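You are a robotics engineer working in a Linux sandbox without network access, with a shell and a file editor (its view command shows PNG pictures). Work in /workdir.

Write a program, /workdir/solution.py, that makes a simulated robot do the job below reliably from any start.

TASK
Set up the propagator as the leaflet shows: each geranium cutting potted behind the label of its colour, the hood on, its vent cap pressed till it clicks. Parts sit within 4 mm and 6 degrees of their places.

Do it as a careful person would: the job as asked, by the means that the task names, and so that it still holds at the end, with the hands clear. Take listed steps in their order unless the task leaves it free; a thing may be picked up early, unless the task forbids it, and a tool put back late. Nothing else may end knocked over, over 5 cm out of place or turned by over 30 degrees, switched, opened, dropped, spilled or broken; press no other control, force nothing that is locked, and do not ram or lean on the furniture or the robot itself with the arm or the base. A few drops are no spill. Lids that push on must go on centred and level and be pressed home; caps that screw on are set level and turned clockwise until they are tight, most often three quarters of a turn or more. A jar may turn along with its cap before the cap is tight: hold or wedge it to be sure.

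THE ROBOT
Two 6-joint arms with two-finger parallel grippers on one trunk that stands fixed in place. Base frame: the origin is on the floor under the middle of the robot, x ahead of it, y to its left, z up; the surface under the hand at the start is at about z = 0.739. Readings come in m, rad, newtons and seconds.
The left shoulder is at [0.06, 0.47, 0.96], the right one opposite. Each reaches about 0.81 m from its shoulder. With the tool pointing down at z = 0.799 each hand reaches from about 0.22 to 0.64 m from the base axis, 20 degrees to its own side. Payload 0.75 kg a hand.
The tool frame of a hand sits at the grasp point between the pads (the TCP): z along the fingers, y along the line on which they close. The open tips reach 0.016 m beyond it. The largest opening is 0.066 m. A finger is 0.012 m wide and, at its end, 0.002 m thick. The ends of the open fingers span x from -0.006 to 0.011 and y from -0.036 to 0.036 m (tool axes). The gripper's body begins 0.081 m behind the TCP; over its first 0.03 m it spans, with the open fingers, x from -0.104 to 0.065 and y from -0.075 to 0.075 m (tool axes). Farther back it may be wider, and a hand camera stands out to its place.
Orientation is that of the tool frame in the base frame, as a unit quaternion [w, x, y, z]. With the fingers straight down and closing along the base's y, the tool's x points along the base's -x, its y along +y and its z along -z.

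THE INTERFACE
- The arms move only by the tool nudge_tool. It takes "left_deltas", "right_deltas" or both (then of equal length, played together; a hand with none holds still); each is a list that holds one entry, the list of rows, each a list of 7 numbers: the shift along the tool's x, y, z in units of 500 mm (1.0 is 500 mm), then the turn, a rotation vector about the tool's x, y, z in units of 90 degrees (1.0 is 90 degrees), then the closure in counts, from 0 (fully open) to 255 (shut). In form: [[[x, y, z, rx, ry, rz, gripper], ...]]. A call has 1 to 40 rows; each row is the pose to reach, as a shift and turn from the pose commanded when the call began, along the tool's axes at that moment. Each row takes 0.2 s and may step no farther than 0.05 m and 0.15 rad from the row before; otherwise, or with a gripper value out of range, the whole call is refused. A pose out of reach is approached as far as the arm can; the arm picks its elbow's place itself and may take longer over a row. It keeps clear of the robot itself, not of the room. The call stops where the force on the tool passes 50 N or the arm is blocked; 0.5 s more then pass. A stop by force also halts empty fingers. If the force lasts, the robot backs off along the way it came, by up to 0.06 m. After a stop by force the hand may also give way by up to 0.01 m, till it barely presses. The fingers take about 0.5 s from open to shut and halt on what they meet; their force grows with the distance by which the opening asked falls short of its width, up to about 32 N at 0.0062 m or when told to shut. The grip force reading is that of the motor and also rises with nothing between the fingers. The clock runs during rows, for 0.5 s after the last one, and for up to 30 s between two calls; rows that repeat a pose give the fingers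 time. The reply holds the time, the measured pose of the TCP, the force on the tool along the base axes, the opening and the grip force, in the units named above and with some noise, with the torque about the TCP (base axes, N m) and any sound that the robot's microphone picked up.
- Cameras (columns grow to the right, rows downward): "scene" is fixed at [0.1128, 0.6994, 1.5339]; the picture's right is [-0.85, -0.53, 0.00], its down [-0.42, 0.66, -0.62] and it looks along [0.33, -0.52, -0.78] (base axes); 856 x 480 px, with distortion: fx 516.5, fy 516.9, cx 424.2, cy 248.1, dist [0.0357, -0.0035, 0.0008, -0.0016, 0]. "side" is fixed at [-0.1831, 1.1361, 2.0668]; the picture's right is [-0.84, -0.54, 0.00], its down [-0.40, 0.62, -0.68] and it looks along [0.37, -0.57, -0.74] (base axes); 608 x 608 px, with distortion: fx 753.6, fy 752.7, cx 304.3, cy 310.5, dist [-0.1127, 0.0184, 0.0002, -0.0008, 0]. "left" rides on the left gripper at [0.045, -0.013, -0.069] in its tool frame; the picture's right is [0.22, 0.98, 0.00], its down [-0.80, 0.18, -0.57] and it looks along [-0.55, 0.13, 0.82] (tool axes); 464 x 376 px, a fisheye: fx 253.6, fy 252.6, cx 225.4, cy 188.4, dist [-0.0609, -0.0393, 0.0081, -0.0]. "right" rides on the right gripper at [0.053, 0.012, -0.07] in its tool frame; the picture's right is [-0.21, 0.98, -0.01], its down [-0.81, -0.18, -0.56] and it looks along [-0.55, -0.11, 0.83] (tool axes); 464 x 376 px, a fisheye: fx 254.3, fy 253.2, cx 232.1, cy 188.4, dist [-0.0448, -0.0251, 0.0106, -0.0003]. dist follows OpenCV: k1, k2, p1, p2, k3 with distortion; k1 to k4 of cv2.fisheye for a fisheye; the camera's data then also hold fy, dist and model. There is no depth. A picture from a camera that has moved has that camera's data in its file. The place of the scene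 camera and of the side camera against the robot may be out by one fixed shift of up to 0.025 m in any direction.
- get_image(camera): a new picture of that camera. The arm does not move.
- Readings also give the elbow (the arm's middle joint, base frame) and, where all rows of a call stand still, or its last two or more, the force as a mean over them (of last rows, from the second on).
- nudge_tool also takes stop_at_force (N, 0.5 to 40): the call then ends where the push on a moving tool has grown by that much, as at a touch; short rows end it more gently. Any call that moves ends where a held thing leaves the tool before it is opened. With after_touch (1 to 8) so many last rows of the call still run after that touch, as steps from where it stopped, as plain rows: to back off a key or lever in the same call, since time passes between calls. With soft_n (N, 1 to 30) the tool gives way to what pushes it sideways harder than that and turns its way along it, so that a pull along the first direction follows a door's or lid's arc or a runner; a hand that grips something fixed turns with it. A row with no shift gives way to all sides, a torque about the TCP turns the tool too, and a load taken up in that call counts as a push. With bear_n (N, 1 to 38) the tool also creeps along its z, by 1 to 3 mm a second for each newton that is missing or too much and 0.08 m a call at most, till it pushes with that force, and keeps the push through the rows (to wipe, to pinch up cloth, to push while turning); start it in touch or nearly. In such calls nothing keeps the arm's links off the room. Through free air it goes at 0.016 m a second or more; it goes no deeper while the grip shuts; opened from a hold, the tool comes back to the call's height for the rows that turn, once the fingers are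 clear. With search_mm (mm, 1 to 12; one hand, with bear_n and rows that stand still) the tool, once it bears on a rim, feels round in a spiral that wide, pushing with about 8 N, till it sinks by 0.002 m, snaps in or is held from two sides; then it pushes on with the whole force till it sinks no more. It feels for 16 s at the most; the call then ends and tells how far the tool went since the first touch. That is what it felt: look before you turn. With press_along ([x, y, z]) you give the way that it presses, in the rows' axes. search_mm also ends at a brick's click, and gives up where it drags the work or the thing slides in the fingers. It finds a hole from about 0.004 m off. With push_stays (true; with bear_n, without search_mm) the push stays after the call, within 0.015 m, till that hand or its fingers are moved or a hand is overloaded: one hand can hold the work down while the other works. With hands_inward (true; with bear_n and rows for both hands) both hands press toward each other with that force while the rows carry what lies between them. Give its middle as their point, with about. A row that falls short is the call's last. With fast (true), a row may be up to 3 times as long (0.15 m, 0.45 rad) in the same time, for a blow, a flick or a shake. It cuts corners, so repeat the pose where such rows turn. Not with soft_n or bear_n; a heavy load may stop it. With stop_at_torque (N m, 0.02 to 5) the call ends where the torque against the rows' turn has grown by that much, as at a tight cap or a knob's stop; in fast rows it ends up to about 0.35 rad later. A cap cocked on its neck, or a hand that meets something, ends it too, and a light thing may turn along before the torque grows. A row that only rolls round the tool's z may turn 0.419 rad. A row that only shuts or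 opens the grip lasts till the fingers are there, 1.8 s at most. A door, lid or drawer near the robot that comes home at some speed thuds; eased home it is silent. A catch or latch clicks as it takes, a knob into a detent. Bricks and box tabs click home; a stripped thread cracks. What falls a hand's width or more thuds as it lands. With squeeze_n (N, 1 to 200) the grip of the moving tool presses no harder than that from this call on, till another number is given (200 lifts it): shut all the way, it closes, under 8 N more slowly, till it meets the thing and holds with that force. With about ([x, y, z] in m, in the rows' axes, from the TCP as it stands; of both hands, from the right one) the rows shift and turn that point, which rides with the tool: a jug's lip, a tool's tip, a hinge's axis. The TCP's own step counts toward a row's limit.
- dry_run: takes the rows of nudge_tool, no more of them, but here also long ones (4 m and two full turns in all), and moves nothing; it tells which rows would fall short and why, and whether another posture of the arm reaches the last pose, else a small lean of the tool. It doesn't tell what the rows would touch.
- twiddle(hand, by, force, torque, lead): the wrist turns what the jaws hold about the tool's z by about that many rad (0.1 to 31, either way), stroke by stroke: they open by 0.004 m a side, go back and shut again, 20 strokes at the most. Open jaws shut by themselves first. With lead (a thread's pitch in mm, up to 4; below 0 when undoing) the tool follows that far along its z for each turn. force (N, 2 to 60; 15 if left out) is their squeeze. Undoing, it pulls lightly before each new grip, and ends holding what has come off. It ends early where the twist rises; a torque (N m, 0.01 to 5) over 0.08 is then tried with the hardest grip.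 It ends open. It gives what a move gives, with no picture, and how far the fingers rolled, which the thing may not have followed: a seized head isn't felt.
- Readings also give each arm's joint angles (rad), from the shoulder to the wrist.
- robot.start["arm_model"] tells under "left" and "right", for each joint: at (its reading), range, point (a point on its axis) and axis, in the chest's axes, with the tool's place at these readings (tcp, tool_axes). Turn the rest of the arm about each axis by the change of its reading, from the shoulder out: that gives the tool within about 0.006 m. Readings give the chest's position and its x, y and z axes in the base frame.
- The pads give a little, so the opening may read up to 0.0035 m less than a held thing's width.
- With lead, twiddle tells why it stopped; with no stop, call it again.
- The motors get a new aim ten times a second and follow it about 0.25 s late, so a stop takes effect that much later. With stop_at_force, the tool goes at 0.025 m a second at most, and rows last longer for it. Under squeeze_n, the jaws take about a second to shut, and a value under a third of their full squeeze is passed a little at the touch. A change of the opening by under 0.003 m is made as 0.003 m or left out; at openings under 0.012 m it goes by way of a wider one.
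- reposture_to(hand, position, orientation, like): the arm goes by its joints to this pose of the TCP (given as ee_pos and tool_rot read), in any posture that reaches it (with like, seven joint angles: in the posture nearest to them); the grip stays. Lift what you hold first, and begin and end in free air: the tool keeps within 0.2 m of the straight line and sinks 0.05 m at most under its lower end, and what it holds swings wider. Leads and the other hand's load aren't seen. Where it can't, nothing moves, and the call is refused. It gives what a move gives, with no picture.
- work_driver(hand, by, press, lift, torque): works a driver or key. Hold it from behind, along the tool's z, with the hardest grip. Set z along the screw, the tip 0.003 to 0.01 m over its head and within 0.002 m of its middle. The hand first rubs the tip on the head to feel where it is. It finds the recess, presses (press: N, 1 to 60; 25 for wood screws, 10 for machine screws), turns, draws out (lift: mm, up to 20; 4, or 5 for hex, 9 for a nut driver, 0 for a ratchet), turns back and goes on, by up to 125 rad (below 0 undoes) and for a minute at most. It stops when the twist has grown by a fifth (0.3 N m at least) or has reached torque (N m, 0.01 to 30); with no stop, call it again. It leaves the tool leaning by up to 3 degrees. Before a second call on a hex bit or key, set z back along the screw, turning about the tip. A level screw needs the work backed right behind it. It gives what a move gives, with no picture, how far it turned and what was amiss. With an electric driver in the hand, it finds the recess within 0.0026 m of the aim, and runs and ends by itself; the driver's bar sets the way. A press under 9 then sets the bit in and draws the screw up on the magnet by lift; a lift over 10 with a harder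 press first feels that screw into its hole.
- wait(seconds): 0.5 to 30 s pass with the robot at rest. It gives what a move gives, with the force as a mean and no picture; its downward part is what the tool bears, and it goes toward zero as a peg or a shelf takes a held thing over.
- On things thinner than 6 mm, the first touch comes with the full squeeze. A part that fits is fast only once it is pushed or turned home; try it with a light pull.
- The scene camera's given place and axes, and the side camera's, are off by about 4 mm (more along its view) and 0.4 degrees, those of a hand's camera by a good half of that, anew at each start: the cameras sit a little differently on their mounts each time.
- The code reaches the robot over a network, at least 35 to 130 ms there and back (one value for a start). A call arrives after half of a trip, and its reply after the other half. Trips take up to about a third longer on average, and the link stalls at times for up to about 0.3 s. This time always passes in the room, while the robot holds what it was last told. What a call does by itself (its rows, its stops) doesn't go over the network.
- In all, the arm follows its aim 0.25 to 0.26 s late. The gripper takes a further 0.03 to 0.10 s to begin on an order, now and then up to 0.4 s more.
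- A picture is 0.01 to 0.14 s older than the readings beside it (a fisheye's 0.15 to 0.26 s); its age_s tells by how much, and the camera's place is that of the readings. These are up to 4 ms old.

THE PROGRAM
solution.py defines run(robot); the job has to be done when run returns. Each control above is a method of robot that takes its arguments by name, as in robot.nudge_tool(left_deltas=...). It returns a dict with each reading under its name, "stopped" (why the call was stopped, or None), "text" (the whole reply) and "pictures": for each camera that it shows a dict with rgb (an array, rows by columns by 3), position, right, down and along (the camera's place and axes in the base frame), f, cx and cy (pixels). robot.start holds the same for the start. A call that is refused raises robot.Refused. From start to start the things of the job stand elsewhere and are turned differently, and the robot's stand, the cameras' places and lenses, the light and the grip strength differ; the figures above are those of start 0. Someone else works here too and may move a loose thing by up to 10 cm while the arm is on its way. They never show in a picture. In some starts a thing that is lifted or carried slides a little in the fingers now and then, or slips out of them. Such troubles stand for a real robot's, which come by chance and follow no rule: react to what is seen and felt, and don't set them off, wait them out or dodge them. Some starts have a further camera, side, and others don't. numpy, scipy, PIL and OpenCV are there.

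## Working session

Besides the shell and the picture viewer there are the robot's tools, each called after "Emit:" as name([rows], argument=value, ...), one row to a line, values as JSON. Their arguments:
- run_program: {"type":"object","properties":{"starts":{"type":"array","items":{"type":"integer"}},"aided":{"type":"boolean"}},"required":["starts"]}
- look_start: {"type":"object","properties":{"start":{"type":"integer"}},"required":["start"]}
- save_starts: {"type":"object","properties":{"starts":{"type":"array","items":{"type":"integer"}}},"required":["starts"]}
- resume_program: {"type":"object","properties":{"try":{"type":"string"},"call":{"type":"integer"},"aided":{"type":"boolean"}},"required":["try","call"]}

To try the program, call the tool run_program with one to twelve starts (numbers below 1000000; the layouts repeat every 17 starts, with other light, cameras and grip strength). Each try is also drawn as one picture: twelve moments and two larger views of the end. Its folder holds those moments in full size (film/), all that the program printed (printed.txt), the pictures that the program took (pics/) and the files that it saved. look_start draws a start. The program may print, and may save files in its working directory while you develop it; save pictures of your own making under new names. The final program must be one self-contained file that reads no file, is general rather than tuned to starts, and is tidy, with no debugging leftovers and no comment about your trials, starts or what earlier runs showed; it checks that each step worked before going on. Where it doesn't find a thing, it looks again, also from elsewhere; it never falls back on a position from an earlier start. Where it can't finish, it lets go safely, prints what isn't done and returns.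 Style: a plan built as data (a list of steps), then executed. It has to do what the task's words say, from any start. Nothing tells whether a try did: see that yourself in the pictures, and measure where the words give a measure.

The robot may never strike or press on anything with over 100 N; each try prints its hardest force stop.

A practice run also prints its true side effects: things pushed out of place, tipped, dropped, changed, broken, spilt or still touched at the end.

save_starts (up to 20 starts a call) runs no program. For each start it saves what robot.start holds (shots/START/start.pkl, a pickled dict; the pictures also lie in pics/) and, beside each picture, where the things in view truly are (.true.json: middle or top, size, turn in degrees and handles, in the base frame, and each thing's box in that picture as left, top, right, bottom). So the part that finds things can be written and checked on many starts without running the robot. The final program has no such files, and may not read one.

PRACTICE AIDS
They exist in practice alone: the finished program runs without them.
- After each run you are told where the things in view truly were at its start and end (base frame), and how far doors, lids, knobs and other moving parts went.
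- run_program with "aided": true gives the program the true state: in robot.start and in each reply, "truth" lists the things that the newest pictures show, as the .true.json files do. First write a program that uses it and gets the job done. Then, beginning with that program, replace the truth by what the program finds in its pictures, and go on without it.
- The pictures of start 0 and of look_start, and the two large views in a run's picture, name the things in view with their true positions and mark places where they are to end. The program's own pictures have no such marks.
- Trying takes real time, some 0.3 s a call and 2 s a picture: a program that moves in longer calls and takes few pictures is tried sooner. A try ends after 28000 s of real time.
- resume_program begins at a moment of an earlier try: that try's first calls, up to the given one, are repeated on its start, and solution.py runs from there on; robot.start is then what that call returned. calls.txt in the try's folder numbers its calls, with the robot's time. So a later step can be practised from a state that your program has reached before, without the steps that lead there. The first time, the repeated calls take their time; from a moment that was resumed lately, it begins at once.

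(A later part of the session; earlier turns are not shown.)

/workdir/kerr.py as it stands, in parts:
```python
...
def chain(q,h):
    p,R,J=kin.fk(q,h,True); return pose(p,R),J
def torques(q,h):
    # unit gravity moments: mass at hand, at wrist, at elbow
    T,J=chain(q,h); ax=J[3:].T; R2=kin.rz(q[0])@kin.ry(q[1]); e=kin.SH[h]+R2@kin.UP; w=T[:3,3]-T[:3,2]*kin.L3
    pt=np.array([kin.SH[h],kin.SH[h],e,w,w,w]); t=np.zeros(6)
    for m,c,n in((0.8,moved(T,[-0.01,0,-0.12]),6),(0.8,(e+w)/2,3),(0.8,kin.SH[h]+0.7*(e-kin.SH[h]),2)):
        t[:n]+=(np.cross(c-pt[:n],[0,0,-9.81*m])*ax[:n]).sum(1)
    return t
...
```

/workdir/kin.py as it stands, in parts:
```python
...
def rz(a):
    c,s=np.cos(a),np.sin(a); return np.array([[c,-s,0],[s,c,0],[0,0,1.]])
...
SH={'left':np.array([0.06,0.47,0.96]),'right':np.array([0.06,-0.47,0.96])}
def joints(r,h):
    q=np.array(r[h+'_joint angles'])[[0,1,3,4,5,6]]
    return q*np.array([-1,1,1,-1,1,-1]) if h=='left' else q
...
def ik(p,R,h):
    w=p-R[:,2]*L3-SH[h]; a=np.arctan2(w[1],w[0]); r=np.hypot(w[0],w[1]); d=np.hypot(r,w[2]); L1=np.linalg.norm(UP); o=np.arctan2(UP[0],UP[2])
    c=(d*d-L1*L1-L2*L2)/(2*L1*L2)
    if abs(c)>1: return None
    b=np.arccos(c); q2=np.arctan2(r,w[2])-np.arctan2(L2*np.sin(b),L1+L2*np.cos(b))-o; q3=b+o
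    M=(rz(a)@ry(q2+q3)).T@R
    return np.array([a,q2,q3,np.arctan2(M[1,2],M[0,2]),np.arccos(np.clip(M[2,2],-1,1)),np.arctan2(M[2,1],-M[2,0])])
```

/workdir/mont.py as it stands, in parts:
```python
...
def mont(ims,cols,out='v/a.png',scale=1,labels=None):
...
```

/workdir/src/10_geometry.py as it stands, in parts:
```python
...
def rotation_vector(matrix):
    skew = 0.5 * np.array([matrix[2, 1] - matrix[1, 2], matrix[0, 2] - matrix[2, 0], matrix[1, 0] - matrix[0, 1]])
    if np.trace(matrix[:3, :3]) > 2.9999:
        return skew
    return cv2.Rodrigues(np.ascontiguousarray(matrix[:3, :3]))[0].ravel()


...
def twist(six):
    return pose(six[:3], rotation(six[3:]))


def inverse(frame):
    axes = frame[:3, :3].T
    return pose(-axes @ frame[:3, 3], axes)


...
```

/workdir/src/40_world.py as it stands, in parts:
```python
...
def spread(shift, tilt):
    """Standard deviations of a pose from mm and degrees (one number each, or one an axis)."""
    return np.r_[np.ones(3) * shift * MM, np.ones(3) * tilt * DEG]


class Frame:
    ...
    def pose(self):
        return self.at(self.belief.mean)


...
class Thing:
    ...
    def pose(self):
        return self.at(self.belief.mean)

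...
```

```bash
cd /workdir && cat kin.py devlib.py off.py cal1.py kerr.py ex2.py mont.py; python -c "
import pickle;print(pickle.load(open('sp.pkl','rb')))"
```

```text
import numpy as np
from scipy.spatial.transform import Rotation as Rot
def rz(a):
    c,s=np.cos(a),np.sin(a); return np.array([[c,-s,0],[s,c,0],[0,0,1.]])
def ry(a):
    c,s=np.cos(a),np.sin(a); return np.array([[c,0,s],[0,1.,0],[-s,0,c]])
def rx(a):
    c,s=np.cos(a),np.sin(a); return np.array([[1.,0,0],[0,c,-s],[0,s,c]])
UP=np.array([0.05955,0,0.3]); L2=0.3; L3=0.1997
SH={'left':np.array([0.06,0.47,0.96]),'right':np.array([0.06,-0.47,0.96])}
def joints(r,h):
    q=np.array(r[h+'_joint angles'])[[0,1,3,4,5,6]]
    return q*np.array([-1,1,1,-1,1,-1]) if h=='left' else q
def fk(q,h,full=False):
    R1=rz(q[0]); R2=R1@ry(q[1]); e=SH[h]+R2@UP; R3=R2@ry(q[2]); w=e+R3[:,2]*L2
    R4=R3@rz(q[3]); R5=R4@ry(q[4]); R=R5@rz(q[5]); p=w+R[:,2]*L3
    if full:
        ax=np.array([[0,0,1],R1[:,1],R1[:,1],R3[:,2],R4[:,1],R[:,2]]); pt=np.array([SH[h],SH[h],e,w,w,w])
        return p,R,np.vstack([np.cross(ax,p-pt).T,ax.T])
    return p,R
def ik(p,R,h):
    w=p-R[:,2]*L3-SH[h]; a=np.arctan2(w[1],w[0]); r=np.hypot(w[0],w[1]); d=np.hypot(r,w[2]); L1=np.linalg.norm(UP); o=np.arctan2(UP[0],UP[2])
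    c=(d*d-L1*L1-L2*L2)/(2*L1*L2)
    if abs(c)>1: return None
    b=np.arccos(c); q2=np.arctan2(r,w[2])-np.arctan2(L2*np.sin(b),L1+L2*np.cos(b))-o; q3=b+o
    M=(rz(a)@ry(q2+q3)).T@R
    return np.array([a,q2,q3,np.arctan2(M[1,2],M[0,2]),np.arccos(np.clip(M[2,2],-1,1)),np.arctan2(M[2,1],-M[2,0])])
import numpy as np, pickle, time
from scipy.spatial.transform import Rotation as Rot
def q2R(q): return Rot.from_quat([q[1],q[2],q[3],q[0]]).as_matrix()
DOWN=np.diag([-1.,1,-1])
def down(yaw=0,pitch=0,roll=0):
    return Rot.from_euler('z',yaw,degrees=True).as_matrix()@DOWN@Rot.from_euler('yx',[pitch,roll],degrees=True).as_matrix()
class Dev:
    def __init__(s,robot):
        s.r=robot; s.last=robot.start; s.log=[('start',None,robot.start)]
        s.cmd={h:(np.array(s.last[h+'_ee_pos']),q2R(s.last[h+'_tool_rot'])) for h in('left','right')}
        s.grip={'left':0,'right':0}
    def rec(s,kind,info,r):
        s.last=r; s.log.append((kind,info,r)); return r
    def move(s,h,p,R=None,grip=None,step=0.03,hold=0,quiet=False,**kw):
        p0,R0=s.cmd[h]; p=np.array(p,float); R=R0 if R is None else R
        if grip is not None: s.grip[h]=grip
        d=R0.T@(p-p0); w=Rot.from_matrix(R0.T@R).as_rotvec()
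        n=int(max(1,np.ceil(np.linalg.norm(d)/step),np.ceil(np.linalg.norm(w)/0.13)))
        n=min(n,40-hold)
        rows=[[*(d*k/n/0.5),*(w*k/n/(np.pi/2)),s.grip[h]] for k in range(1,n+1)]
        rows+= [rows[-1]]*hold
        t=time.time()
        r=s.r.nudge_tool(**{h+'_deltas':[[[float(x) for x in row] for row in rows]]},**kw)
        s.cmd[h]=(p,R)
        s.rec('move',(h,p,R,s.grip[h],kw),r)
        e=Rot.from_matrix(q2R(r[h+'_tool_rot'])@R.T).as_rotvec()
        if not quiet: print(len(s.log)-1,h,'cmd',p.round(4),'err',((np.array(r[h+'_ee_pos'])-p)*1000).round(1),np.degrees(e).round(1),'F',r[h+'_ft_force'],'gap',r[h+'_finger_gap'],r[h+'_finger_force'],'t',r['t'],r['stopped'] or '',list(r.get('pictures') or []),'%.1f'%(time.time()-t))
        return r
    def pic(s,c):
        return s.rec('pic',c,s.r.get_image(camera=c))
    def save(s): pickle.dump(s.log,open('log.pkl','wb'))
import pickle,json,sys,glob,time,os
os.environ.setdefault('OMP_NUM_THREADS','1'); os.environ.setdefault('OPENBLAS_NUM_THREADS','1')
for f in sorted(glob.glob('/workdir/src/*.py')): exec(compile(open(f).read(),f,'exec'))
from mont import mont
np.set_printoptions(precision=3,suppress=True,linewidth=200)
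def footT(t):
    T=turn(Z*t['yaw']*DEG); T[:3,3]=[*t['centre'][:2],t['foot_top_z'][0]]; return T
def draw(fit,z=2,found=False):
    im=cv2.resize(fit.picture.rgb[:,:,::-1],None,fx=z,fy=z,interpolation=cv2.INTER_CUBIC)
    im=(255*(im/255.)**0.8).astype(np.uint8)
    for e,px,_ in fit._project():
        w=getattr(e,'weight',e.share)/e.share
        for p,ww in zip(px,w): cv2.circle(im,tuple(int(round(v)) for v in ((p+.5)*z-.5)*8),9,(0,255,0) if ww>0.25 else (0,0,255),-1,cv2.LINE_AA,3)
    return im
from off import *
class W0:
    def __init__(s,z,sc):
        s.belief=b=Belief(); s.size_index=b.add([0.0],sc)[0]; i=b.add([0.],z); s.table=Frame(b,i,lambda x:pose(Z*x[i[0]])); s.things=[]; s.cameras={}
        s.ci=b.add(np.zeros(6)); s.scr=[]
    def placed(s): return s.things
    def screens(s,n): return s.scr
    def cam(s,name,T,sp):
        s.belief.reset(s.ci,sp); s.cameras[name]=Frame(s.belief,s.ci,lambda x:T@twist(x[s.ci]))
def shape_of(n):
    c=n.split()[0]
    return (base_shape,()) if 'base' in n else (grid_shape,()) if 'grid' in n else (pot_shape,()) if 'clay' in n else (cap_shape,()) if 'cap' in n else (hood_shape,()) if 'hood' in n else (label_shape,(c,)) if 'label' in n else (cutting_shape,(c,))
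FING=Shape([Hull('hand',so.corners+[0,33*s,0]) for s in(-1,1) for so in finger_shape(s).solids])
def world_of(truth):
    b=[t for t in truth if 'base' in t['name']][0]
    sc=np.mean([[t['size'][0]/v for t in truth if k in t['name']][0] for k,v in(('base',.292),('grid',.27256),('hood',.28354))])
    z=np.mean([[t['centre'][2]-h*sc/2,t['foot_top_z'][0],t['foot_top_z'][1]-h*sc] for t in truth for k,h in(('base',.04546),('grid',.00787),('hood',.11117),('cap',.01744),('red ger',.09766)) if k in t['name']])
    w=W0(z,sc)
    for t in truth:
        f,a=shape_of(t['name']); th=Thing(w,t['name'],f(*a)); th.maker=(f,a); T=footT(t); T[2,3]=0.0055 if 'label' in t['name'] else 0
        th.put(w.table,T,spread([3,3,0],0) if 'cutting' in t['name'] else spread([.3,.3,0],[0,0,.3])); w.things.append(th)
    return w
if __name__=='__main__':
  from devlib import q2R
  out={}
  for run in sys.argv[1:]:
    L=pickle.load(open(f'runs/{run}/log.pkl','rb')); w=world_of(L[0][2]['truth']); ims=[]; rec=[]
    rd=L[0][2]; cmd={}; prev={}
    for i,(k,info,r) in enumerate(L):
        if k!='pic':
            if k=='move': cmd[info[0]]=info[1:3]; prev[info[0]]=rd
            rd=r; continue
        pic=Picture(info,r['pictures'][info]); t=time.time()
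        hand=info in('left','right')
        if hand and rd[info+'_finger_gap']<0.06: continue
        w.scr=[(FING,pose(rd[info+'_ee_pos'],q2R(rd[info+'_tool_rot'])*MM))] if hand else []
        w.cam(info,pic.told,spread(5,2.5) if hand else spread(14,0.4))
        f=Fit(w,pic,[t for t in w.things if any(k in t.name for k in('base','grid','clay','cap'))]).search().refine((6,4,3))
        if not f.edges: continue
        f.things=w.things; f._sample(); f.refine((4,3,2))
        C=f.camera.at(f.state); sup=sum(f.support[t]*f.edges[t].share.sum() for t in f.edges)/sum(e.share.sum() for e in f.edges.values())
        if i<14: print(i,info,(C[:3,3]-pic.told[:3,3])*1000,pic.told[:3,:3]@f.state[w.ci[3:]]/DEG,'%.2f'%sup,'%.2f'%(time.time()-t))
        ims.append(draw(f)); sl=lambda r:{k:v for k,v in r.items() if k not in('pictures','truth')}
        rec.append(dict(i=i,cam=info,C=C,told=pic.told,sup=sup,rd=sl(rd),cmd=cmd.get(info),scr=[m for _,m in w.scr]))
    print(run,np.array([r['sup'] for r in rec]).round(2))
    pickle.dump(rec,open(f'cal_{run}.pkl','wb'))
    mont([ims[k] for k in(3,5,8,45 if len(ims)>45 else 20)],2)
from off import *
import kin
from scipy.optimize import least_squares
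def chain(q,h):
    p,R,J=kin.fk(q,h,True); return pose(p,R),J
def torques(q,h):
    # unit gravity moments: mass at hand, at wrist, at elbow
    T,J=chain(q,h); ax=J[3:].T; R2=kin.rz(q[0])@kin.ry(q[1]); e=kin.SH[h]+R2@kin.UP; w=T[:3,3]-T[:3,2]*kin.L3
    pt=np.array([kin.SH[h],kin.SH[h],e,w,w,w]); t=np.zeros(6)
    for m,c,n in((0.8,moved(T,[-0.01,0,-0.12]),6),(0.8,(e+w)/2,3),(0.8,kin.SH[h]+0.7*(e-kin.SH[h]),2)):
        t[:n]+=(np.cross(c-pt[:n],[0,0,-9.81*m])*ax[:n]).sum(1)
    return t
D=[]
for run in sys.argv[1:]:
    rec=pickle.load(open(f'cal_{run}.pkl','rb'))
    for h in('left','right'):
        R=[r for r in rec if r['cam']==h and np.sqrt(np.diag(np.linalg.inv(r['H']+np.eye(6))))[:3].max()<0.0007]
        if len(R)<12: continue
        for r in R: r['q']=kin.joints(r['rd'],h); r['T']=chain(r['q'],h)[0]; r['t']=torques(r['q'],h); r['dq']=kin.ik(*r['cmd'],h)-r['q']
        Ms=[inverse(r['T'])@r['told'] for r in R]; M=np.mean(Ms,0)
        D.append((run,h,R,M))
def model(v,r,h,M,mode):
    t=r['t']; d=v[:6]+v[12:18]*t*(mode>0)+v[18:24]*np.tanh(t/0.05)*(mode>1)+v[24:30]*np.tanh(r['dq']/0.003)*(mode>2)
    return chain(r['q']+d,h)[0]@inverse(r['T'])@r['told']@twist(v[6:12])
sd=np.r_[np.ones(6)*3*DEG,spread([1.6,1.6,3],.25),np.ones(6)*1.5*DEG,np.ones(12)*.5*DEG]
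if __name__=='__main__':
 for run,h,R,M in D:
  for mode in (0,1,2,3):
    def res(v):
        o=[]
        for r in R:
            E=M@inverse(model(v,r,h,M,mode))@r['C']@inverse(M); Ra=kin.rz(r['q'][0]).T@r['T'][:3,:3]; o.append(np.r_[Ra@E[:3,3]/0.0006,Ra@rotation_vector(E)/(0.15*DEG)])
        return np.r_[np.ravel(o),v/sd]
    o=least_squares(res,np.zeros(30),x_scale=sd,loss='soft_l1'); e=o.fun[:-30].reshape(-1,6)*[.6,.6,.6,.15,.15,.15]
    print(run,h,mode,'rms',e.std(0).round(2),*(['off',(o.x[:6]/DEG).round(1),'cam',(o.x[6:12]/spread(1,1)).round(1),'comp',(o.x[12:18]/DEG).round(2),'play',(o.x[18:24]/DEG).round(2)] if mode==2 else [(o.x[24:]/DEG).round(2)] if mode==3 else []))
def ok(p,R,h):
    q=ik(np.array(p),R,h)
    return q is not None and q[1]<1.15 and q[2]>0.45 and abs(q[3])<1.5 and 0.4<q[4]<2.1 and abs(q[5])<2.6
def jmove(d,h,p,R,hold=2):
    q0=ik(*d.cmd[h],h); q1=ik(np.array(p),R,h); p0,R0=d.cmd[h]
    for n in range(2,200):
        P=[fk(q0+(q1-q0)*k/n,h) for k in range(n+1)]
        P=[(np.array([a[0],a[1],max(a[2],min(p0[2],p[2]))]),b) for a,b in P]
        if max(np.linalg.norm(a[0]-b[0]) for a,b in zip(P,P[1:]))<0.045 and max(Rot.from_matrix(a[1].T@b[1]).magnitude() for a,b in zip(P,P[1:]))<0.135: break
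    P=P[1:]+[P[-1]]*hold
    while P:
        C,P=P[:20],P[20:]; p0,R0=d.cmd[h]
        rows=[[*map(float,R0.T@(a-p0)/0.5),*map(float,Rot.from_matrix(R0.T@b).as_rotvec()/(np.pi/2)),d.grip[h]] for a,b in C]
        r=d.r.nudge_tool(**{h+'_deltas':[rows]}); d.cmd[h]=C[-1]
        d.rec('move',(h,*C[-1],d.grip[h],{}),r)
        x=[l for l in r['text'].split('\n') if not l.startswith(('left_','right_','chest','t:','left joints','right joints'))]
        if x: print(x)
def run(robot):
    d=Dev(robot); rng=np.random.default_rng(1)
    T={t['name']:np.array(t['centre']) for t in robot.start['truth']}
    mid=(T['pot grid']+T['propagator base'])/2
    try:
        r=robot.dry_run(left_deltas=[[[0,0,0,0,0,0,0],[-1,0,0,0,0,0,0]]]); print(r)
        for h,p in(('right',[0.3,-0.45,1.0]),('left',[0.33,0.75,1.02])):
            r=d.rec('move',(h,np.array(p),DOWN,0,{}),robot.reposture_to(hand=h,position=p,orientation=[0,0,1,0])); d.cmd[h]=(np.array(p),DOWN); print(r['text'][:900])
        d.pic('scene'); d.pic('side')
        for h,N in(('left',36),('right',24)):
            n=0
            while n<N:
                p=np.array([rng.uniform(0.25,0.58),mid[1]+rng.uniform(-0.25,0.25),rng.uniform(0.88,0.99)])
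                R=Rot.from_rotvec([rng.uniform(-0.6,0.6),rng.uniform(-0.7,0.4),0]).as_matrix()@down(rng.uniform(-150,150))
                if not ok(p,R,h): continue
                c=p+R@[0.05,0,-0.07]; a=R@[-0.5,0,0.86]; v=mid-c
                if a@v/np.linalg.norm(v)<0.92: continue
                jmove(d,h,p,R); d.pic(h); n+=1
            if h=='left':
                for p in ([0.36,0.3,0.88],[0.48,0.12,0.88]):
                    jmove(d,h,p,DOWN); q=ik(np.array(p),DOWN,h)
                    for k in [1,2,3,4,5,6,7,8,7,6,5,4,3,2,1,0,-1,-2,-3,-4,-3,-2,-1,0,1,2,3,4,5,6,7,8]:
                        d.move(h,*fk(q+k*np.array([0.002,-0.006,0.005,0.004,0.005,0.004]),h),quiet=True)
                    d.rec('wait',h,robot.wait(seconds=1)); d.rec('wait',h,robot.wait(seconds=3))
                jmove(d,h,[0.33,0.75,1.02],DOWN)
    finally: d.save()
import sys,cv2,numpy as np,glob,os
def mont(ims,cols,out='v/a.png',scale=1,labels=None):
    g=[]
    h=max(i.shape[0] for i in ims); w=max(i.shape[1] for i in ims)
    for k,im in enumerate(ims):
        c=np.zeros((h,w,3),np.uint8); c[:im.shape[0],:im.shape[1]]=im
        if scale!=1: c=cv2.resize(c,None,fx=scale,fy=scale,interpolation=cv2.INTER_CUBIC if scale>1 else cv2.INTER_AREA)
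        if labels: cv2.putText(c,str(labels[k]),(4,18),0,0.6,(0,255,255),2)
        g.append(c)
    while len(g)%cols: g.append(np.zeros_like(g[0]))
    cv2.imwrite(out,np.vstack([np.hstack(g[k:k+cols]) for k in range(0,len(g),cols)]))
if __name__=='__main__':
    run=glob.glob('runs/%03d_*'%int(sys.argv[1]))[0]; cols=int(sys.argv[2]); sc=float(sys.argv[3])
    fs=[glob.glob(f'{run}/pics/%03d_*.png'%int(a))[0] for a in sys.argv[4:]]
    mont([cv2.imread(f) for f in fs],cols,scale=sc,labels=[os.path.basename(f)[:-4] for f in fs])
{'base_shape': {'lx': np.float64(145.51740700630404), 'ly': np.float64(58.34721328698607), 'top': np.float64(44.085411929107806), 'lip': np.float64(35.5227824899335), 'wx': np.float64(140.83193635605647), 'wy': np.float64(53.83239992612288), 'ix': np.float64(138.25973794985623), 'iy': np.float64(50.72524207460248), 'wt': np.float64(39.37048050605998), 'floor': np.float64(8.591443675118157), 'fx': np.float64(140.61256198546596), 'fy': np.float64(53.54880194980806), 'fz': np.float64(2.053227454274931), 'wb': np.float64(2.462473036285157), 'ledge': np.float64(131.95914636831455), 'lz1': np.float64(28.800011882034585)}, 'grid_shape': {'hx': np.float64(136.35528506971198), 'hy': np.float64(49.379431564081514), 'top': np.float64(8.00018076967608), 'pitch': np.float64(65.72451868976033), 'hole_y': np.float64(11.701607422829277), 'r': np.float64(23.34664005971555), 'slot_y': np.float64(-35.668376384106885), 'sx': np.float64(9.137440927165857), 'sy': np.float64(1.9274097452216894)}, 'pot_shape': {'r': np.float64(27.62939845951517), 'top': np.float64(50.647419408782575), 'rim': np.float64(45.98655261014487), 'r1': np.float64(26.859919088356023), 'r0': np.float64(18.042769918546657), 'ri': np.float64(22.73338767938723), 'zi': np.float64(51.06238453290566)},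 'cap_shape': {'r': np.float64(14.581682431450684), 'top': np.float64(16.466947670891308), 'under': np.float64(7.049420667728693), 'r0': np.float64(8.10138362993236)}, 'label_shape': {'hx': np.float64(8.424489961716947), 'hy': np.float64(1.410717005070809), 'top': np.float64(59.99240815546412)}, 'cutting_shape': {'r0': np.float64(13.958462474440703), 'r1': np.float64(19.179866457678255), 'plug': np.float64(39.265005433592094), 'fr': np.float64(9.68281286873791), 'fz': np.float64(93.83869924972306), 'ft': np.float64(6.2737953753748705), 'top': np.float64(99.36184937104207)}, 'hood_shape': {'hx': np.float64(140.70957646701928), 'hy': np.float64(53.66772168288051), 'band': np.float64(7.542948613011544), 'ix': np.float64(140.12923783564037), 'iy': np.float64(53.40004069313596), 'tx': np.float64(141.08635205591483), 'ty': np.float64(53.562640913151135), 'roof': np.float64(93.14728769081265), 'gx': np.float64(23.084454893381505), 'gy': np.float64(6.1813616577697665), 'top': np.float64(110.90856439010277), 'vx': np.float64(86.91766805659732), 'vy': np.float64(0.5947190927583315), 'vr': np.float64(11.138120053193433), 'vz': np.float64(92.14097141259812)}}
```

View /workdir/start0/pics/000_scene.png

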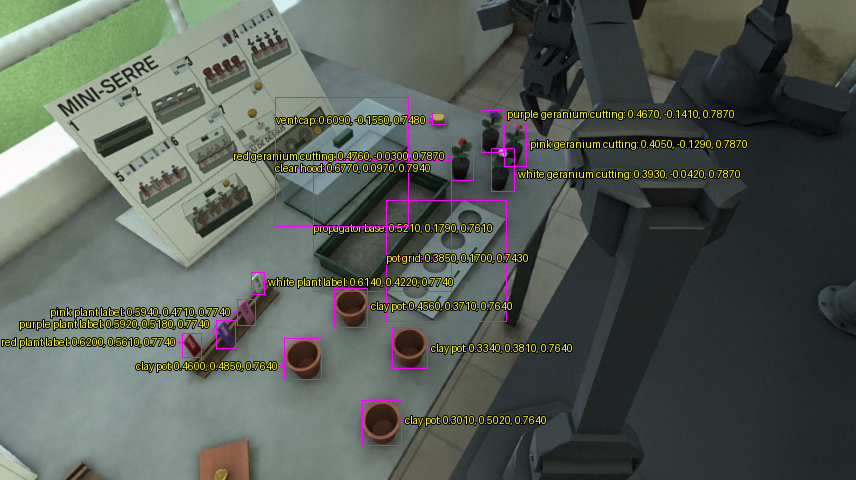

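Emit:
save_starts(starts=[17,35,53,71,89,107,1026,2030,5006,10005,20002,50008,100006,200001,500001,700007,900013,123456,654321,999999])

```text
shots/17: start.pkl, pics/000_scene.true.json, pics/000_right.true.json, pics/000_left.true.json, pics/000_side.true.json
shots/35: start.pkl, pics/000_scene.true.json, pics/000_right.true.json, pics/000_left.true.json, pics/000_side.true.json
shots/53: start.pkl, pics/000_scene.true.json, pics/000_right.true.json, pics/000_left.true.json, pics/000_side.true.json
shots/71: start.pkl, pics/000_scene.true.json, pics/000_right.true.json, pics/000_left.true.json, pics/000_side.true.json
shots/89: start.pkl, pics/000_scene.true.json, pics/000_right.true.json, pics/000_left.true.json, pics/000_side.true.json
shots/107: start.pkl, pics/000_scene.true.json, pics/000_right.true.json, pics/000_left.true.json, pics/000_side.true.json
shots/1026: start.pkl, pics/000_scene.true.json, pics/000_right.true.json, pics/000_left.true.json, pics/000_side.true.json
shots/2030: start.pkl, pics/000_scene.true.json, pics/000_right.true.json, pics/000_left.true.json, pics/000_side.true.json
shots/5006: start.pkl, pics/000_scene.true.json, pics/000_right.true.json, pics/000_left.true.json, pics/000_side.true.json
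shots/10005: start.pkl, pics/000_scene.true.json, pics/000_right.true.json, pics/000_left.true.json, pics/000_side.true.json
shots/20002: start.pkl, pics/000_scene.true.json, pics/000_right.true.json, pics/000_left.true.json, pics/000_side.true.json
shots/50008: start.pkl, pics/000_scene.true.json, pics/000_right.true.json, pics/000_left.true.json, pics/000_side.true.json
shots/100006: start.pkl, pics/000_scene.true.json, pics/000_right.true.json, pics/000_left.true.json, pics/000_side.true.json
shots/200001: start.pkl, pics/000_scene.true.json, pics/000_right.true.json, pics/000_left.true.json, pics/000_side.true.json
shots/500001: start.pkl, pics/000_scene.true.json, pics/000_right.true.json, pics/000_left.true.json, pics/000_side.true.json
shots/700007: start.pkl, pics/000_scene.true.json, pics/000_right.true.json, pics/000_left.true.json, pics/000_side.true.json
shots/900013: start.pkl, pics/000_scene.true.json, pics/000_right.true.json, pics/000_left.true.json, pics/000_side.true.json
shots/123456: start.pkl, pics/000_scene.true.json, pics/000_right.true.json, pics/000_left.true.json, pics/000_side.true.json
shots/654321: start.pkl, pics/000_scene.true.json, pics/000_right.true.json, pics/000_left.true.json, pics/000_side.true.json
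shots/999999: start.pkl, pics/000_scene.true.json, pics/000_right.true.json, pics/000_left.true.json, pics/000_side.true.json
```

```bash
cd /workdir && cat > t1.py <<'E'
from off import *
S=[17, 35, 53, 71, 89, 107, 1026, 2030, 5006, 10005, 20002, 50008, 100006, 200001, 500001, 700007, 900013, 123456, 654321, 999999]
def tr(s):
    j=json.load(open(f'shots/{s}/pics/000_scene.true.json')); return j if isinstance(j,list) else j
print(json.dumps(tr(0))[:900])
ims=[]
for s in S:
    a,b=tr(s),tr(s%17)
    a=a if isinstance(a,list) else a['things']; b=b if isinstance(b,list) else b['things']
    f=lambda L,n:[ (np.round(t['centre'],3).tolist(),t['yaw']) for t in L if n in t['name']][:1]
    st=pickle.load(open(f'shots/{s}/start.pkl','rb'))
    print(s,s%17,f(a,'grid'),f(b,'grid'),f(a,'red plant'),f(b,'red plant'),f(a,'hood')[0][1], list(st['pictures']))
    ims.append(cv2.imread(f'shots/{s}/pics/000_scene.png')[0:300,20:460])
mont(ims,4,labels=S)
E
python t1.py
```

```text
{"time_s": 0.0, "things": [{"name": "propagator base", "centre": [0.521, 0.179, 0.761], "size": [0.287, 0.116, 0.045], "yaw": -89.0, "tilt": 0, "foot_top_z": [0.739, 0.784], "box": [313, 160, 451, 291]}, {"name": "pot grid", "centre": [0.385, 0.17, 0.743], "size": [0.268, 0.097, 0.008], "yaw": -91.0, "tilt": 0, "foot_top_z": [0.739, 0.747], "box": [386, 200, 506, 321]}, {"name": "clay pot", "centre": [0.334, 0.381, 0.764], "size": [0.054, 0.054, 0.049], "yaw": -134.0, "tilt": 0, "foot_top_z": [0.739, 0.789], "box": [392, 327, 427, 368]}, {"name": "red geranium cutting", "centre": [0.476, -0.03, 0.787], "size": [0.046, 0.044, 0.096], "yaw": -19.0, "tilt": 0, "foot_top_z": [0.739, 0.835], "box": [451, 137, 473, 180]}, {"name": "red plant label", "centre": [0.62, 0.561, 0.774], "size": [0.017, 0.003, 0.059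], "yaw": 104.0, "tilt": 0, "foot_top_z": [0.745, 0.803], "box": [182, 333, 201, 357]}
17 0 [([0.385, 0.17, 0.743], -91.0)] [([0.385, 0.17, 0.743], -91.0)] [([0.62, 0.561, 0.774], 104.0)] [([0.62, 0.561, 0.774], 104.0)] -92.0 ['scene', 'right', 'left', 'side']
35 1 [([0.352, 0.152, 0.753], -92.0)] [([0.352, 0.152, 0.753], -92.0)] [([0.563, 0.482, 0.785], 73.0)] [([0.563, 0.482, 0.785], 73.0)] -83.0 ['scene', 'right', 'left', 'side']
53 2 [([0.318, 0.101, 0.736], 88.0)] [([0.318, 0.101, 0.736], 88.0)] [([0.52, 0.389, 0.767], 125.0)] [([0.52, 0.389, 0.767], 125.0)] -101.0 ['scene', 'right', 'left', 'side']
71 3 [([0.356, 0.111, 0.75], -91.0)] [([0.356, 0.111, 0.75], -91.0)] [([0.605, 0.401, 0.782], -133.0)] [([0.605, 0.402, 0.782], -133.0)] -86.0 ['scene', 'right', 'left', 'side']
89 4 [([0.343, 0.315, 0.751], -80.0)] [([0.343, 0.315, 0.751], -80.0)] [([0.506, 0.606, 0.783], 116.0)] [([0.506, 0.606, 0.783], 116.0)] -87.0 ['scene', 'right', 'left', 'side']
107 5 [([0.322, 0.308, 0.75], -88.0)] [([0.322, 0.308, 0.75], -88.0)] [([0.643, 0.616, 0.78], -86.0)] [([0.643, 0.616, 0.78], -86.0)] -77.0 ['scene', 'right', 'left', 'side']
1026 6 [([0.337, 0.275, 0.74], 102.0)] [([0.337, 0.275, 0.74], 102.0)] [([0.551, 0.568, 0.772], 81.0)] [([0.551, 0.569, 0.772], 81.0)] -75.0 ['scene', 'right', 'left', 'side']
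2030 7 [([0.37, 0.246, 0.748], -95.0)] [([0.37, 0.246, 0.748], -95.0)] [([0.623, 0.457, 0.778], 99.0)] [([0.622, 0.457, 0.778], 99.0)] -104.0 ['scene', 'right', 'left', 'side']
5006 8 [([0.384, 0.166, 0.743], -97.0)] [([0.384, 0.166, 0.743], -97.0)] [([0.613, 0.432, 0.775], 109.0)] [([0.613, 0.432, 0.775], 109.0)] -89.0 ['scene', 'right', 'left', 'side']
10005 9 [([0.345, 0.245, 0.736], -83.0)] [([0.345, 0.245, 0.736], -83.0)] [([0.572, 0.559, 0.767], -100.0)] [([0.572, 0.559, 0.767], -100.0)] -86.0 ['scene', 'right', 'left', 'side']
20002 10 [([0.407, 0.144, 0.737], -92.0)] [([0.407, 0.144, 0.737], -92.0)] [([0.589, 0.413, 0.768], 92.0)] [([0.589, 0.413, 0.768], 92.0)] -96.0 ['scene', 'right', 'left', 'side']
50008 11 [([0.338, 0.278, 0.748], -93.0)] [([0.338, 0.278, 0.748], -93.0)] [([0.536, 0.499, 0.778], 62.0)] [([0.536, 0.499, 0.778], 62.0)] -89.0 ['scene', 'right', 'left', 'side']
100006 12 [([0.33, 0.272, 0.75], -90.0)] [([0.33, 0.271, 0.75], -90.0)] [([0.513, 0.591, 0.781], 104.0)] [([0.513, 0.591, 0.781], 104.0)] -91.0 ['scene', 'right', 'left', 'side']
200001 13 [([0.391, 0.117, 0.75], -83.0)] [([0.391, 0.117, 0.75], -83.0)] [([0.586, 0.482, 0.782], 118.0)] [([0.586, 0.482, 0.782], 118.0)] -95.0 ['scene', 'right', 'left', 'side']
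500001 14 [([0.385, 0.098, 0.746], -97.0)] [([0.385, 0.098, 0.746], -97.0)] [([0.621, 0.424, 0.777], -121.0)] [([0.621, 0.424, 0.777], -121.0)] -100.0 ['scene', 'right', 'left', 'side']
700007 15 [([0.334, 0.103, 0.749], -89.0)] [([0.334, 0.103, 0.749], -89.0)] [([0.549, 0.495, 0.781], -72.0)] [([0.549, 0.495, 0.781], -72.0)] -85.0 ['scene', 'right', 'left', 'side']
900013 16 [([0.329, 0.276, 0.739], -91.0)] [([0.329, 0.276, 0.739], -91.0)] [([0.587, 0.574, 0.771], -73.0)] [([0.587, 0.574, 0.771], -73.0)] -86.0 ['scene', 'right', 'left', 'side']
123456 2 [([0.318, 0.101, 0.736], 88.0)] [([0.318, 0.101, 0.736], 88.0)] [([0.52, 0.389, 0.767], 125.0)] [([0.52, 0.389, 0.767], 125.0)] -101.0 ['scene', 'right', 'left', 'side']
654321 8 [([0.384, 0.166, 0.743], -97.0)] [([0.384, 0.166, 0.743], -97.0)] [([0.613, 0.433, 0.775], 109.0)] [([0.613, 0.432, 0.775], 109.0)] -89.0 ['scene', 'right', 'left', 'side']
999999 8 [([0.384, 0.166, 0.743], -97.0)] [([0.384, 0.166, 0.743], -97.0)] [([0.613, 0.432, 0.775], 109.0)] [([0.613, 0.432, 0.775], 109.0)] -89.0 ['scene', 'right', 'left', 'side']
```

View /workdir/v/a.png

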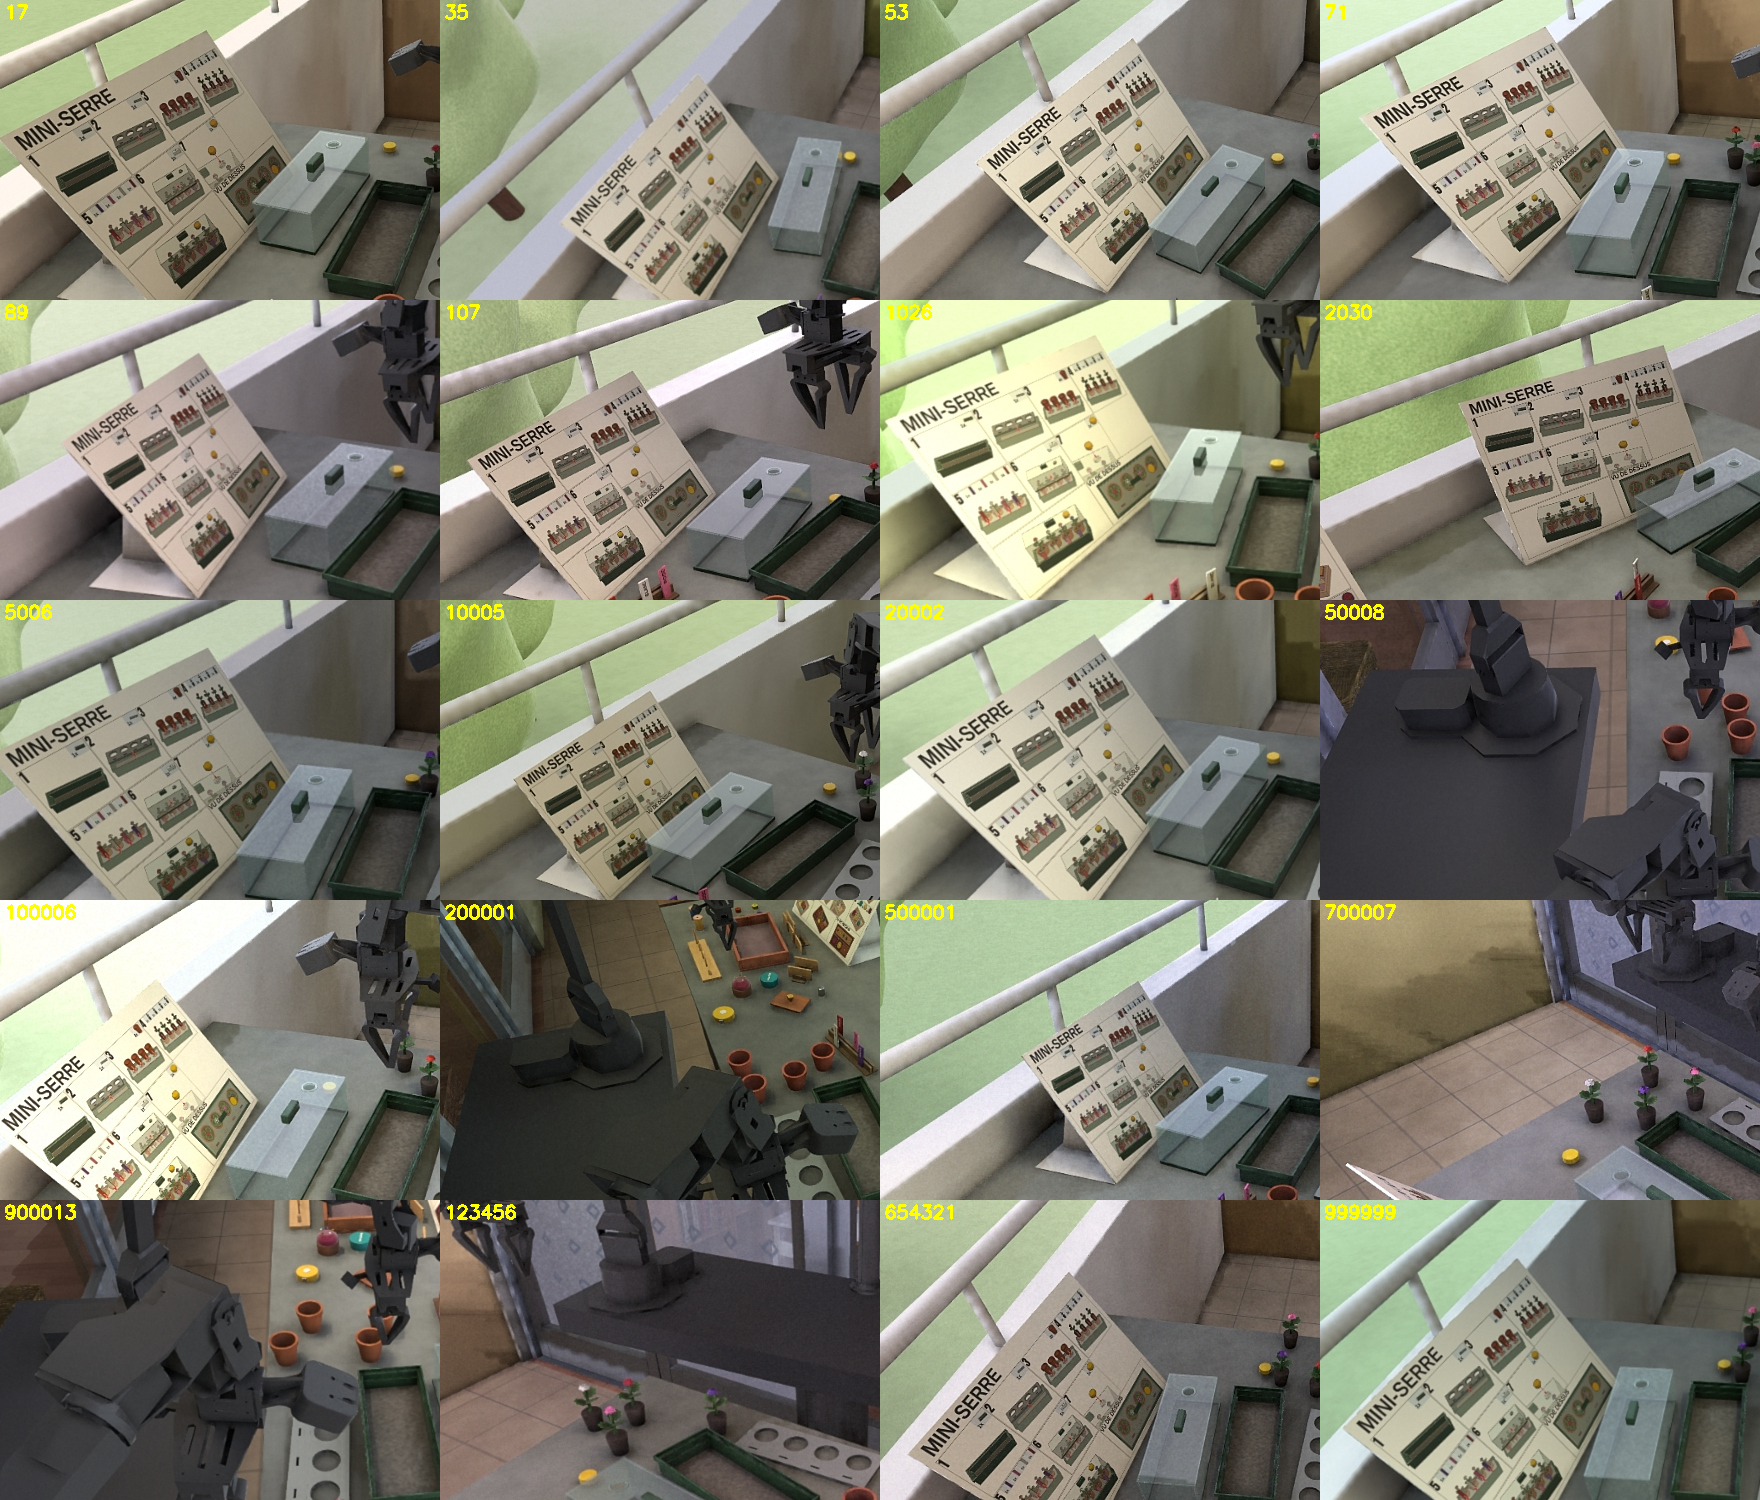

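```bash
cd /workdir
cat > kerr2.py <<'E'
from kerr import *
groups=dict(comp=np.ones(6)*1.5*DEG,play=np.ones(6)*.5*DEG,dirn=np.ones(6)*.5*DEG,gain=np.ones(6)*0.02,ecc=np.ones(12)*1*DEG,ecc2=np.ones(12)*1*DEG,base=spread(5,1),tool=spread(5,2),world=np.ones(9)*0.01)
def mod(v,r,h,gs):
    t=r['t']; q=r['q']; d=v[:6].copy(); k=12; B=np.eye(4); Tt=np.eye(4); sh=np.zeros(3)
    for g in gs:
        a=v[k:k+len(groups[g])]; k+=len(a)
        if g=='comp': d+=a*t
        if g=='play': d+=a*np.tanh(t/0.02)
        if g=='dirn': d+=a*np.tanh(r['dq']/0.003)
        if g=='gain': d+=a*q
        if g=='ecc': d+=a[:6]*np.sin(q)+a[6:]*np.cos(q)
        if g=='ecc2': d+=a[:6]*np.sin(2*q)+a[6:]*np.cos(2*q)
        if g=='base': B=pose(kin.SH[h])@twist(a)@pose(-kin.SH[h])
        if g=='tool': Tt=twist(a)
        if g=='world': sh=a.reshape(3,3)@(r['T'][:3,3]-[.4,.2,.9])
    return pose(sh)@B@chain(q+d,h)[0]@Tt@inverse(r['T'])@r['told']@twist(v[6:12])
for run,h,R,M in D:
  print(run,h,len(R))
  for gs in [(),('comp','play'),('gain',),('ecc',),('ecc','ecc2'),('base',),('tool',),('comp','play','dirn','ecc'),('comp','play','dirn','base','tool')]:
    sd=np.concatenate([np.ones(6)*3*DEG,spread([1.6,1.6,3],.25)]+[groups[g] for g in gs])
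    def res(v):
        o=[]
        for r in R:
            E=M@inverse(mod(v,r,h,gs))@r['C']@inverse(M); Ra=kin.rz(r['q'][0]).T@r['T'][:3,:3]; o.append(np.r_[Ra@E[:3,3]/0.0006,Ra@rotation_vector(E)/(0.15*DEG)])
        return np.r_[np.ravel(o),v/sd]
    o=least_squares(res,np.zeros(len(sd)),x_scale=sd,loss='soft_l1',max_nfev=12); e=o.fun[:-len(sd)].reshape(-1,6)*[.6,.6,.6,.15,.15,.15]
    print('  ',e.std(0).round(2),*gs)
E
python kerr2.py 003_start2 003_start14
```

```text
003_start2 left 36
   [1.69 1.17 1.2  0.27 0.4  0.17]
   [1.67 1.05 0.89 0.34 0.39 0.12] comp play
   [1.29 0.85 0.9  0.29 0.41 0.18] gain
   [1.31 0.89 0.88 0.27 0.4  0.18] ecc
   [1.32 0.89 0.87 0.27 0.4  0.18] ecc ecc2
   [0.38 0.3  0.29 0.06 0.07 0.04] base
   [1.69 1.17 1.21 0.27 0.4  0.17] tool
   [1.27 0.82 0.85 0.27 0.38 0.2 ] comp play dirn ecc
   [0.38 0.3  0.25 0.06 0.06 0.04] comp play dirn base tool
003_start2 right 24
   [1.4  1.06 0.7  0.11 0.15 0.17]
   [1.32 1.35 0.72 0.2  0.15 0.15] comp play
   [0.77 0.55 0.65 0.17 0.17 0.26] gain
   [0.81 0.53 0.63 0.18 0.17 0.25] ecc
   [0.74 0.51 0.66 0.16 0.2  0.23] ecc ecc2
   [0.3  0.32 0.37 0.08 0.1  0.06] base
   [1.41 1.04 0.7  0.11 0.15 0.17] tool
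   [0.82 0.5  0.65 0.18 0.16 0.27] comp play dirn ecc
   [0.41 0.48 1.05 0.13 0.15 0.09] comp play dirn base tool
003_start14 left 36
   [1.79 0.95 0.85 0.18 0.28 0.17]
   [1.68 0.89 0.62 0.2  0.31 0.1 ] comp play
   [1.41 0.71 0.6  0.18 0.34 0.15] gain
   [1.43 0.71 0.51 0.18 0.34 0.15] ecc
   [1.4  0.7  0.49 0.18 0.34 0.14] ecc ecc2
   [0.41 0.22 0.24 0.07 0.09 0.07] base
   [1.8  0.94 0.85 0.18 0.28 0.17] tool
   [1.34 0.77 0.46 0.16 0.31 0.15] comp play dirn ecc
   [1.22 0.71 0.49 0.12 0.22 0.08] comp play dirn base tool
003_start14 right 24
   [1.43 0.95 0.74 0.15 0.21 0.15]
   [1.47 0.92 0.77 0.19 0.22 0.15] comp play
   [1.21 0.73 0.72 0.18 0.21 0.14] gain
   [1.17 0.7  0.72 0.18 0.22 0.15] ecc
   [1.46 1.09 0.8  0.23 0.25 0.24] ecc ecc2
   [0.81 0.58 0.59 0.09 0.09 0.12] base
   [1.44 0.9  0.73 0.15 0.23 0.15] tool
   [1.41 1.02 0.93 0.21 0.23 0.28] comp play dirn ecc
   [1.04 0.63 0.78 0.17 0.16 0.06] comp play dirn base tool
```

```bash
cd /workdir && cat > t2.py <<'E'
from off import *
import kin
sys.argv=sys.argv[:1]
from kerr import torques
import matplotlib; matplotlib.use('Agg'); import matplotlib.pyplot as plt
fig,ax=plt.subplots(3,6,figsize=(19,9))
for a,run in zip(ax,('003_start15','003_start2','003_start14')):
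    L=pickle.load(open(f'runs/{run}/log.pkl','rb')); prev=L[0][2]; D=[]
    for k,info,r in L:
        if k=='move':
            h=info[0]; q=kin.joints(r,h); D.append(np.r_[q-kin.joints(prev,h),kin.ik(info[1],info[2],h)-q,torques(q,h),h=='left']); prev=r
    D=np.array(D); big=np.abs(D[:,:6]).max(1)>0.05
    for j in range(6):
        for m,mk in((big&(D[:,18]>0),'o'),(big&(D[:,18]==0),'x')):
            a[j].scatter(D[m,12+j] if j else D[m,0],D[m,6+j]*1000,c=np.tanh(D[m,j]/0.05),cmap='coolwarm',vmin=-1,vmax=1,marker=mk,s=18)
        a[j].grid()
plt.tight_layout(); plt.savefig('v/a.png',dpi=80)
E
python t2.py; python - <<'E'
import pickle,glob,numpy as np
for s in (0,5,50008,123456):
    st=pickle.load(open(f'/workdir/shots/{s}/start.pkl','rb')); m=st['arm_model']['left']; print(s,str(m)[:330],st['left_ee_pos'],st['right_ee_pos'])
E
```

```text
0 {'at': [1.0479, 0.23003, 0.0, 1.22365, -0.0007, 1.70152, 1.04632], 'range': [[-3.05433, 3.05433], [-1.81514, 1.22173], [0.0, 0.0], [0.03491, 3.10669], [-3.05433, 3.05433], [-1.8326, 2.19911], [-3.05433, 3.05433]], 'point': [[0.06, 0.47, -0.048], [0.06, 0.47, 0.0], [0.06, 0.47, 0.0], [0.1231, 0.3605, 0.2785], [0.2223, 0.1884, 0.3 [0.2709, 0.1046, 1.0738] [0.383, -0.1674, 0.983]
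5 {'at': [0.41225, 0.16738, 0.0, 1.39783, -0.00175, 1.5879, 0.41103], 'range': [[-3.05433, 3.05433], [-1.81514, 1.22173], [0.0, 0.0], [0.03491, 3.10669], [-3.05433, 3.05433], [-1.8326, 2.19911], [-3.05433, 3.05433]], 'point': [[0.06, 0.47, -0.0481], [0.06, 0.47, 0.0], [0.06, 0.47, 0.0], [0.1596, 0.4264, 0.2859], [0.3428, 0.3463, 0 [0.4327, 0.3074, 1.048] [0.3494, -0.0549, 0.9606]
50008 {'at': [0.41434, 0.00122, 0.0, 1.80153, 0.0007, 1.35263, 0.41294], 'range': [[-3.05433, 3.05433], [-1.81514, 1.22173], [0.0, 0.0], [0.03491, 3.10669], [-3.05433, 3.05433], [-1.8326, 2.19911], [-3.05433, 3.05433]], 'point': [[0.06, 0.47, -0.048], [0.06, 0.47, 0.0], [0.06, 0.47, 0.0], [0.1148, 0.4459, 0.2999], [0.293, 0.3675, 0.25 [0.3796, 0.3293, 0.9913] [0.3509, -0.0417, 0.9592]
123456 {'at': [-0.43808, 0.03997, 0.0, 1.56382, -0.00052, 1.57481, -0.43912], 'range': [[-3.05433, 3.05433], [-1.81514, 1.22173], [0.0, 0.0], [0.03491, 3.10669], [-3.05433, 3.05433], [-1.8326, 2.19911], [-3.05433, 3.05433]], 'point': [[0.06, 0.47, -0.0481], [0.06, 0.47, 0.0], [0.06, 0.47, 0.0], [0.1247, 0.5003, 0.2974], [0.3057, 0.5851 [0.3897, 0.6245, 1.0479] [0.4213, -0.3855, 1.0404]Traceback (most recent call last):
  File "/workdir/t2.py", line 5, in <module>
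    import matplotlib; matplotlib.use('Agg'); import matplotlib.pyplot as plt
    ^^^^^^^^^^^^^^^^^
ModuleNotFoundError: No module named 'matplotlib'
```

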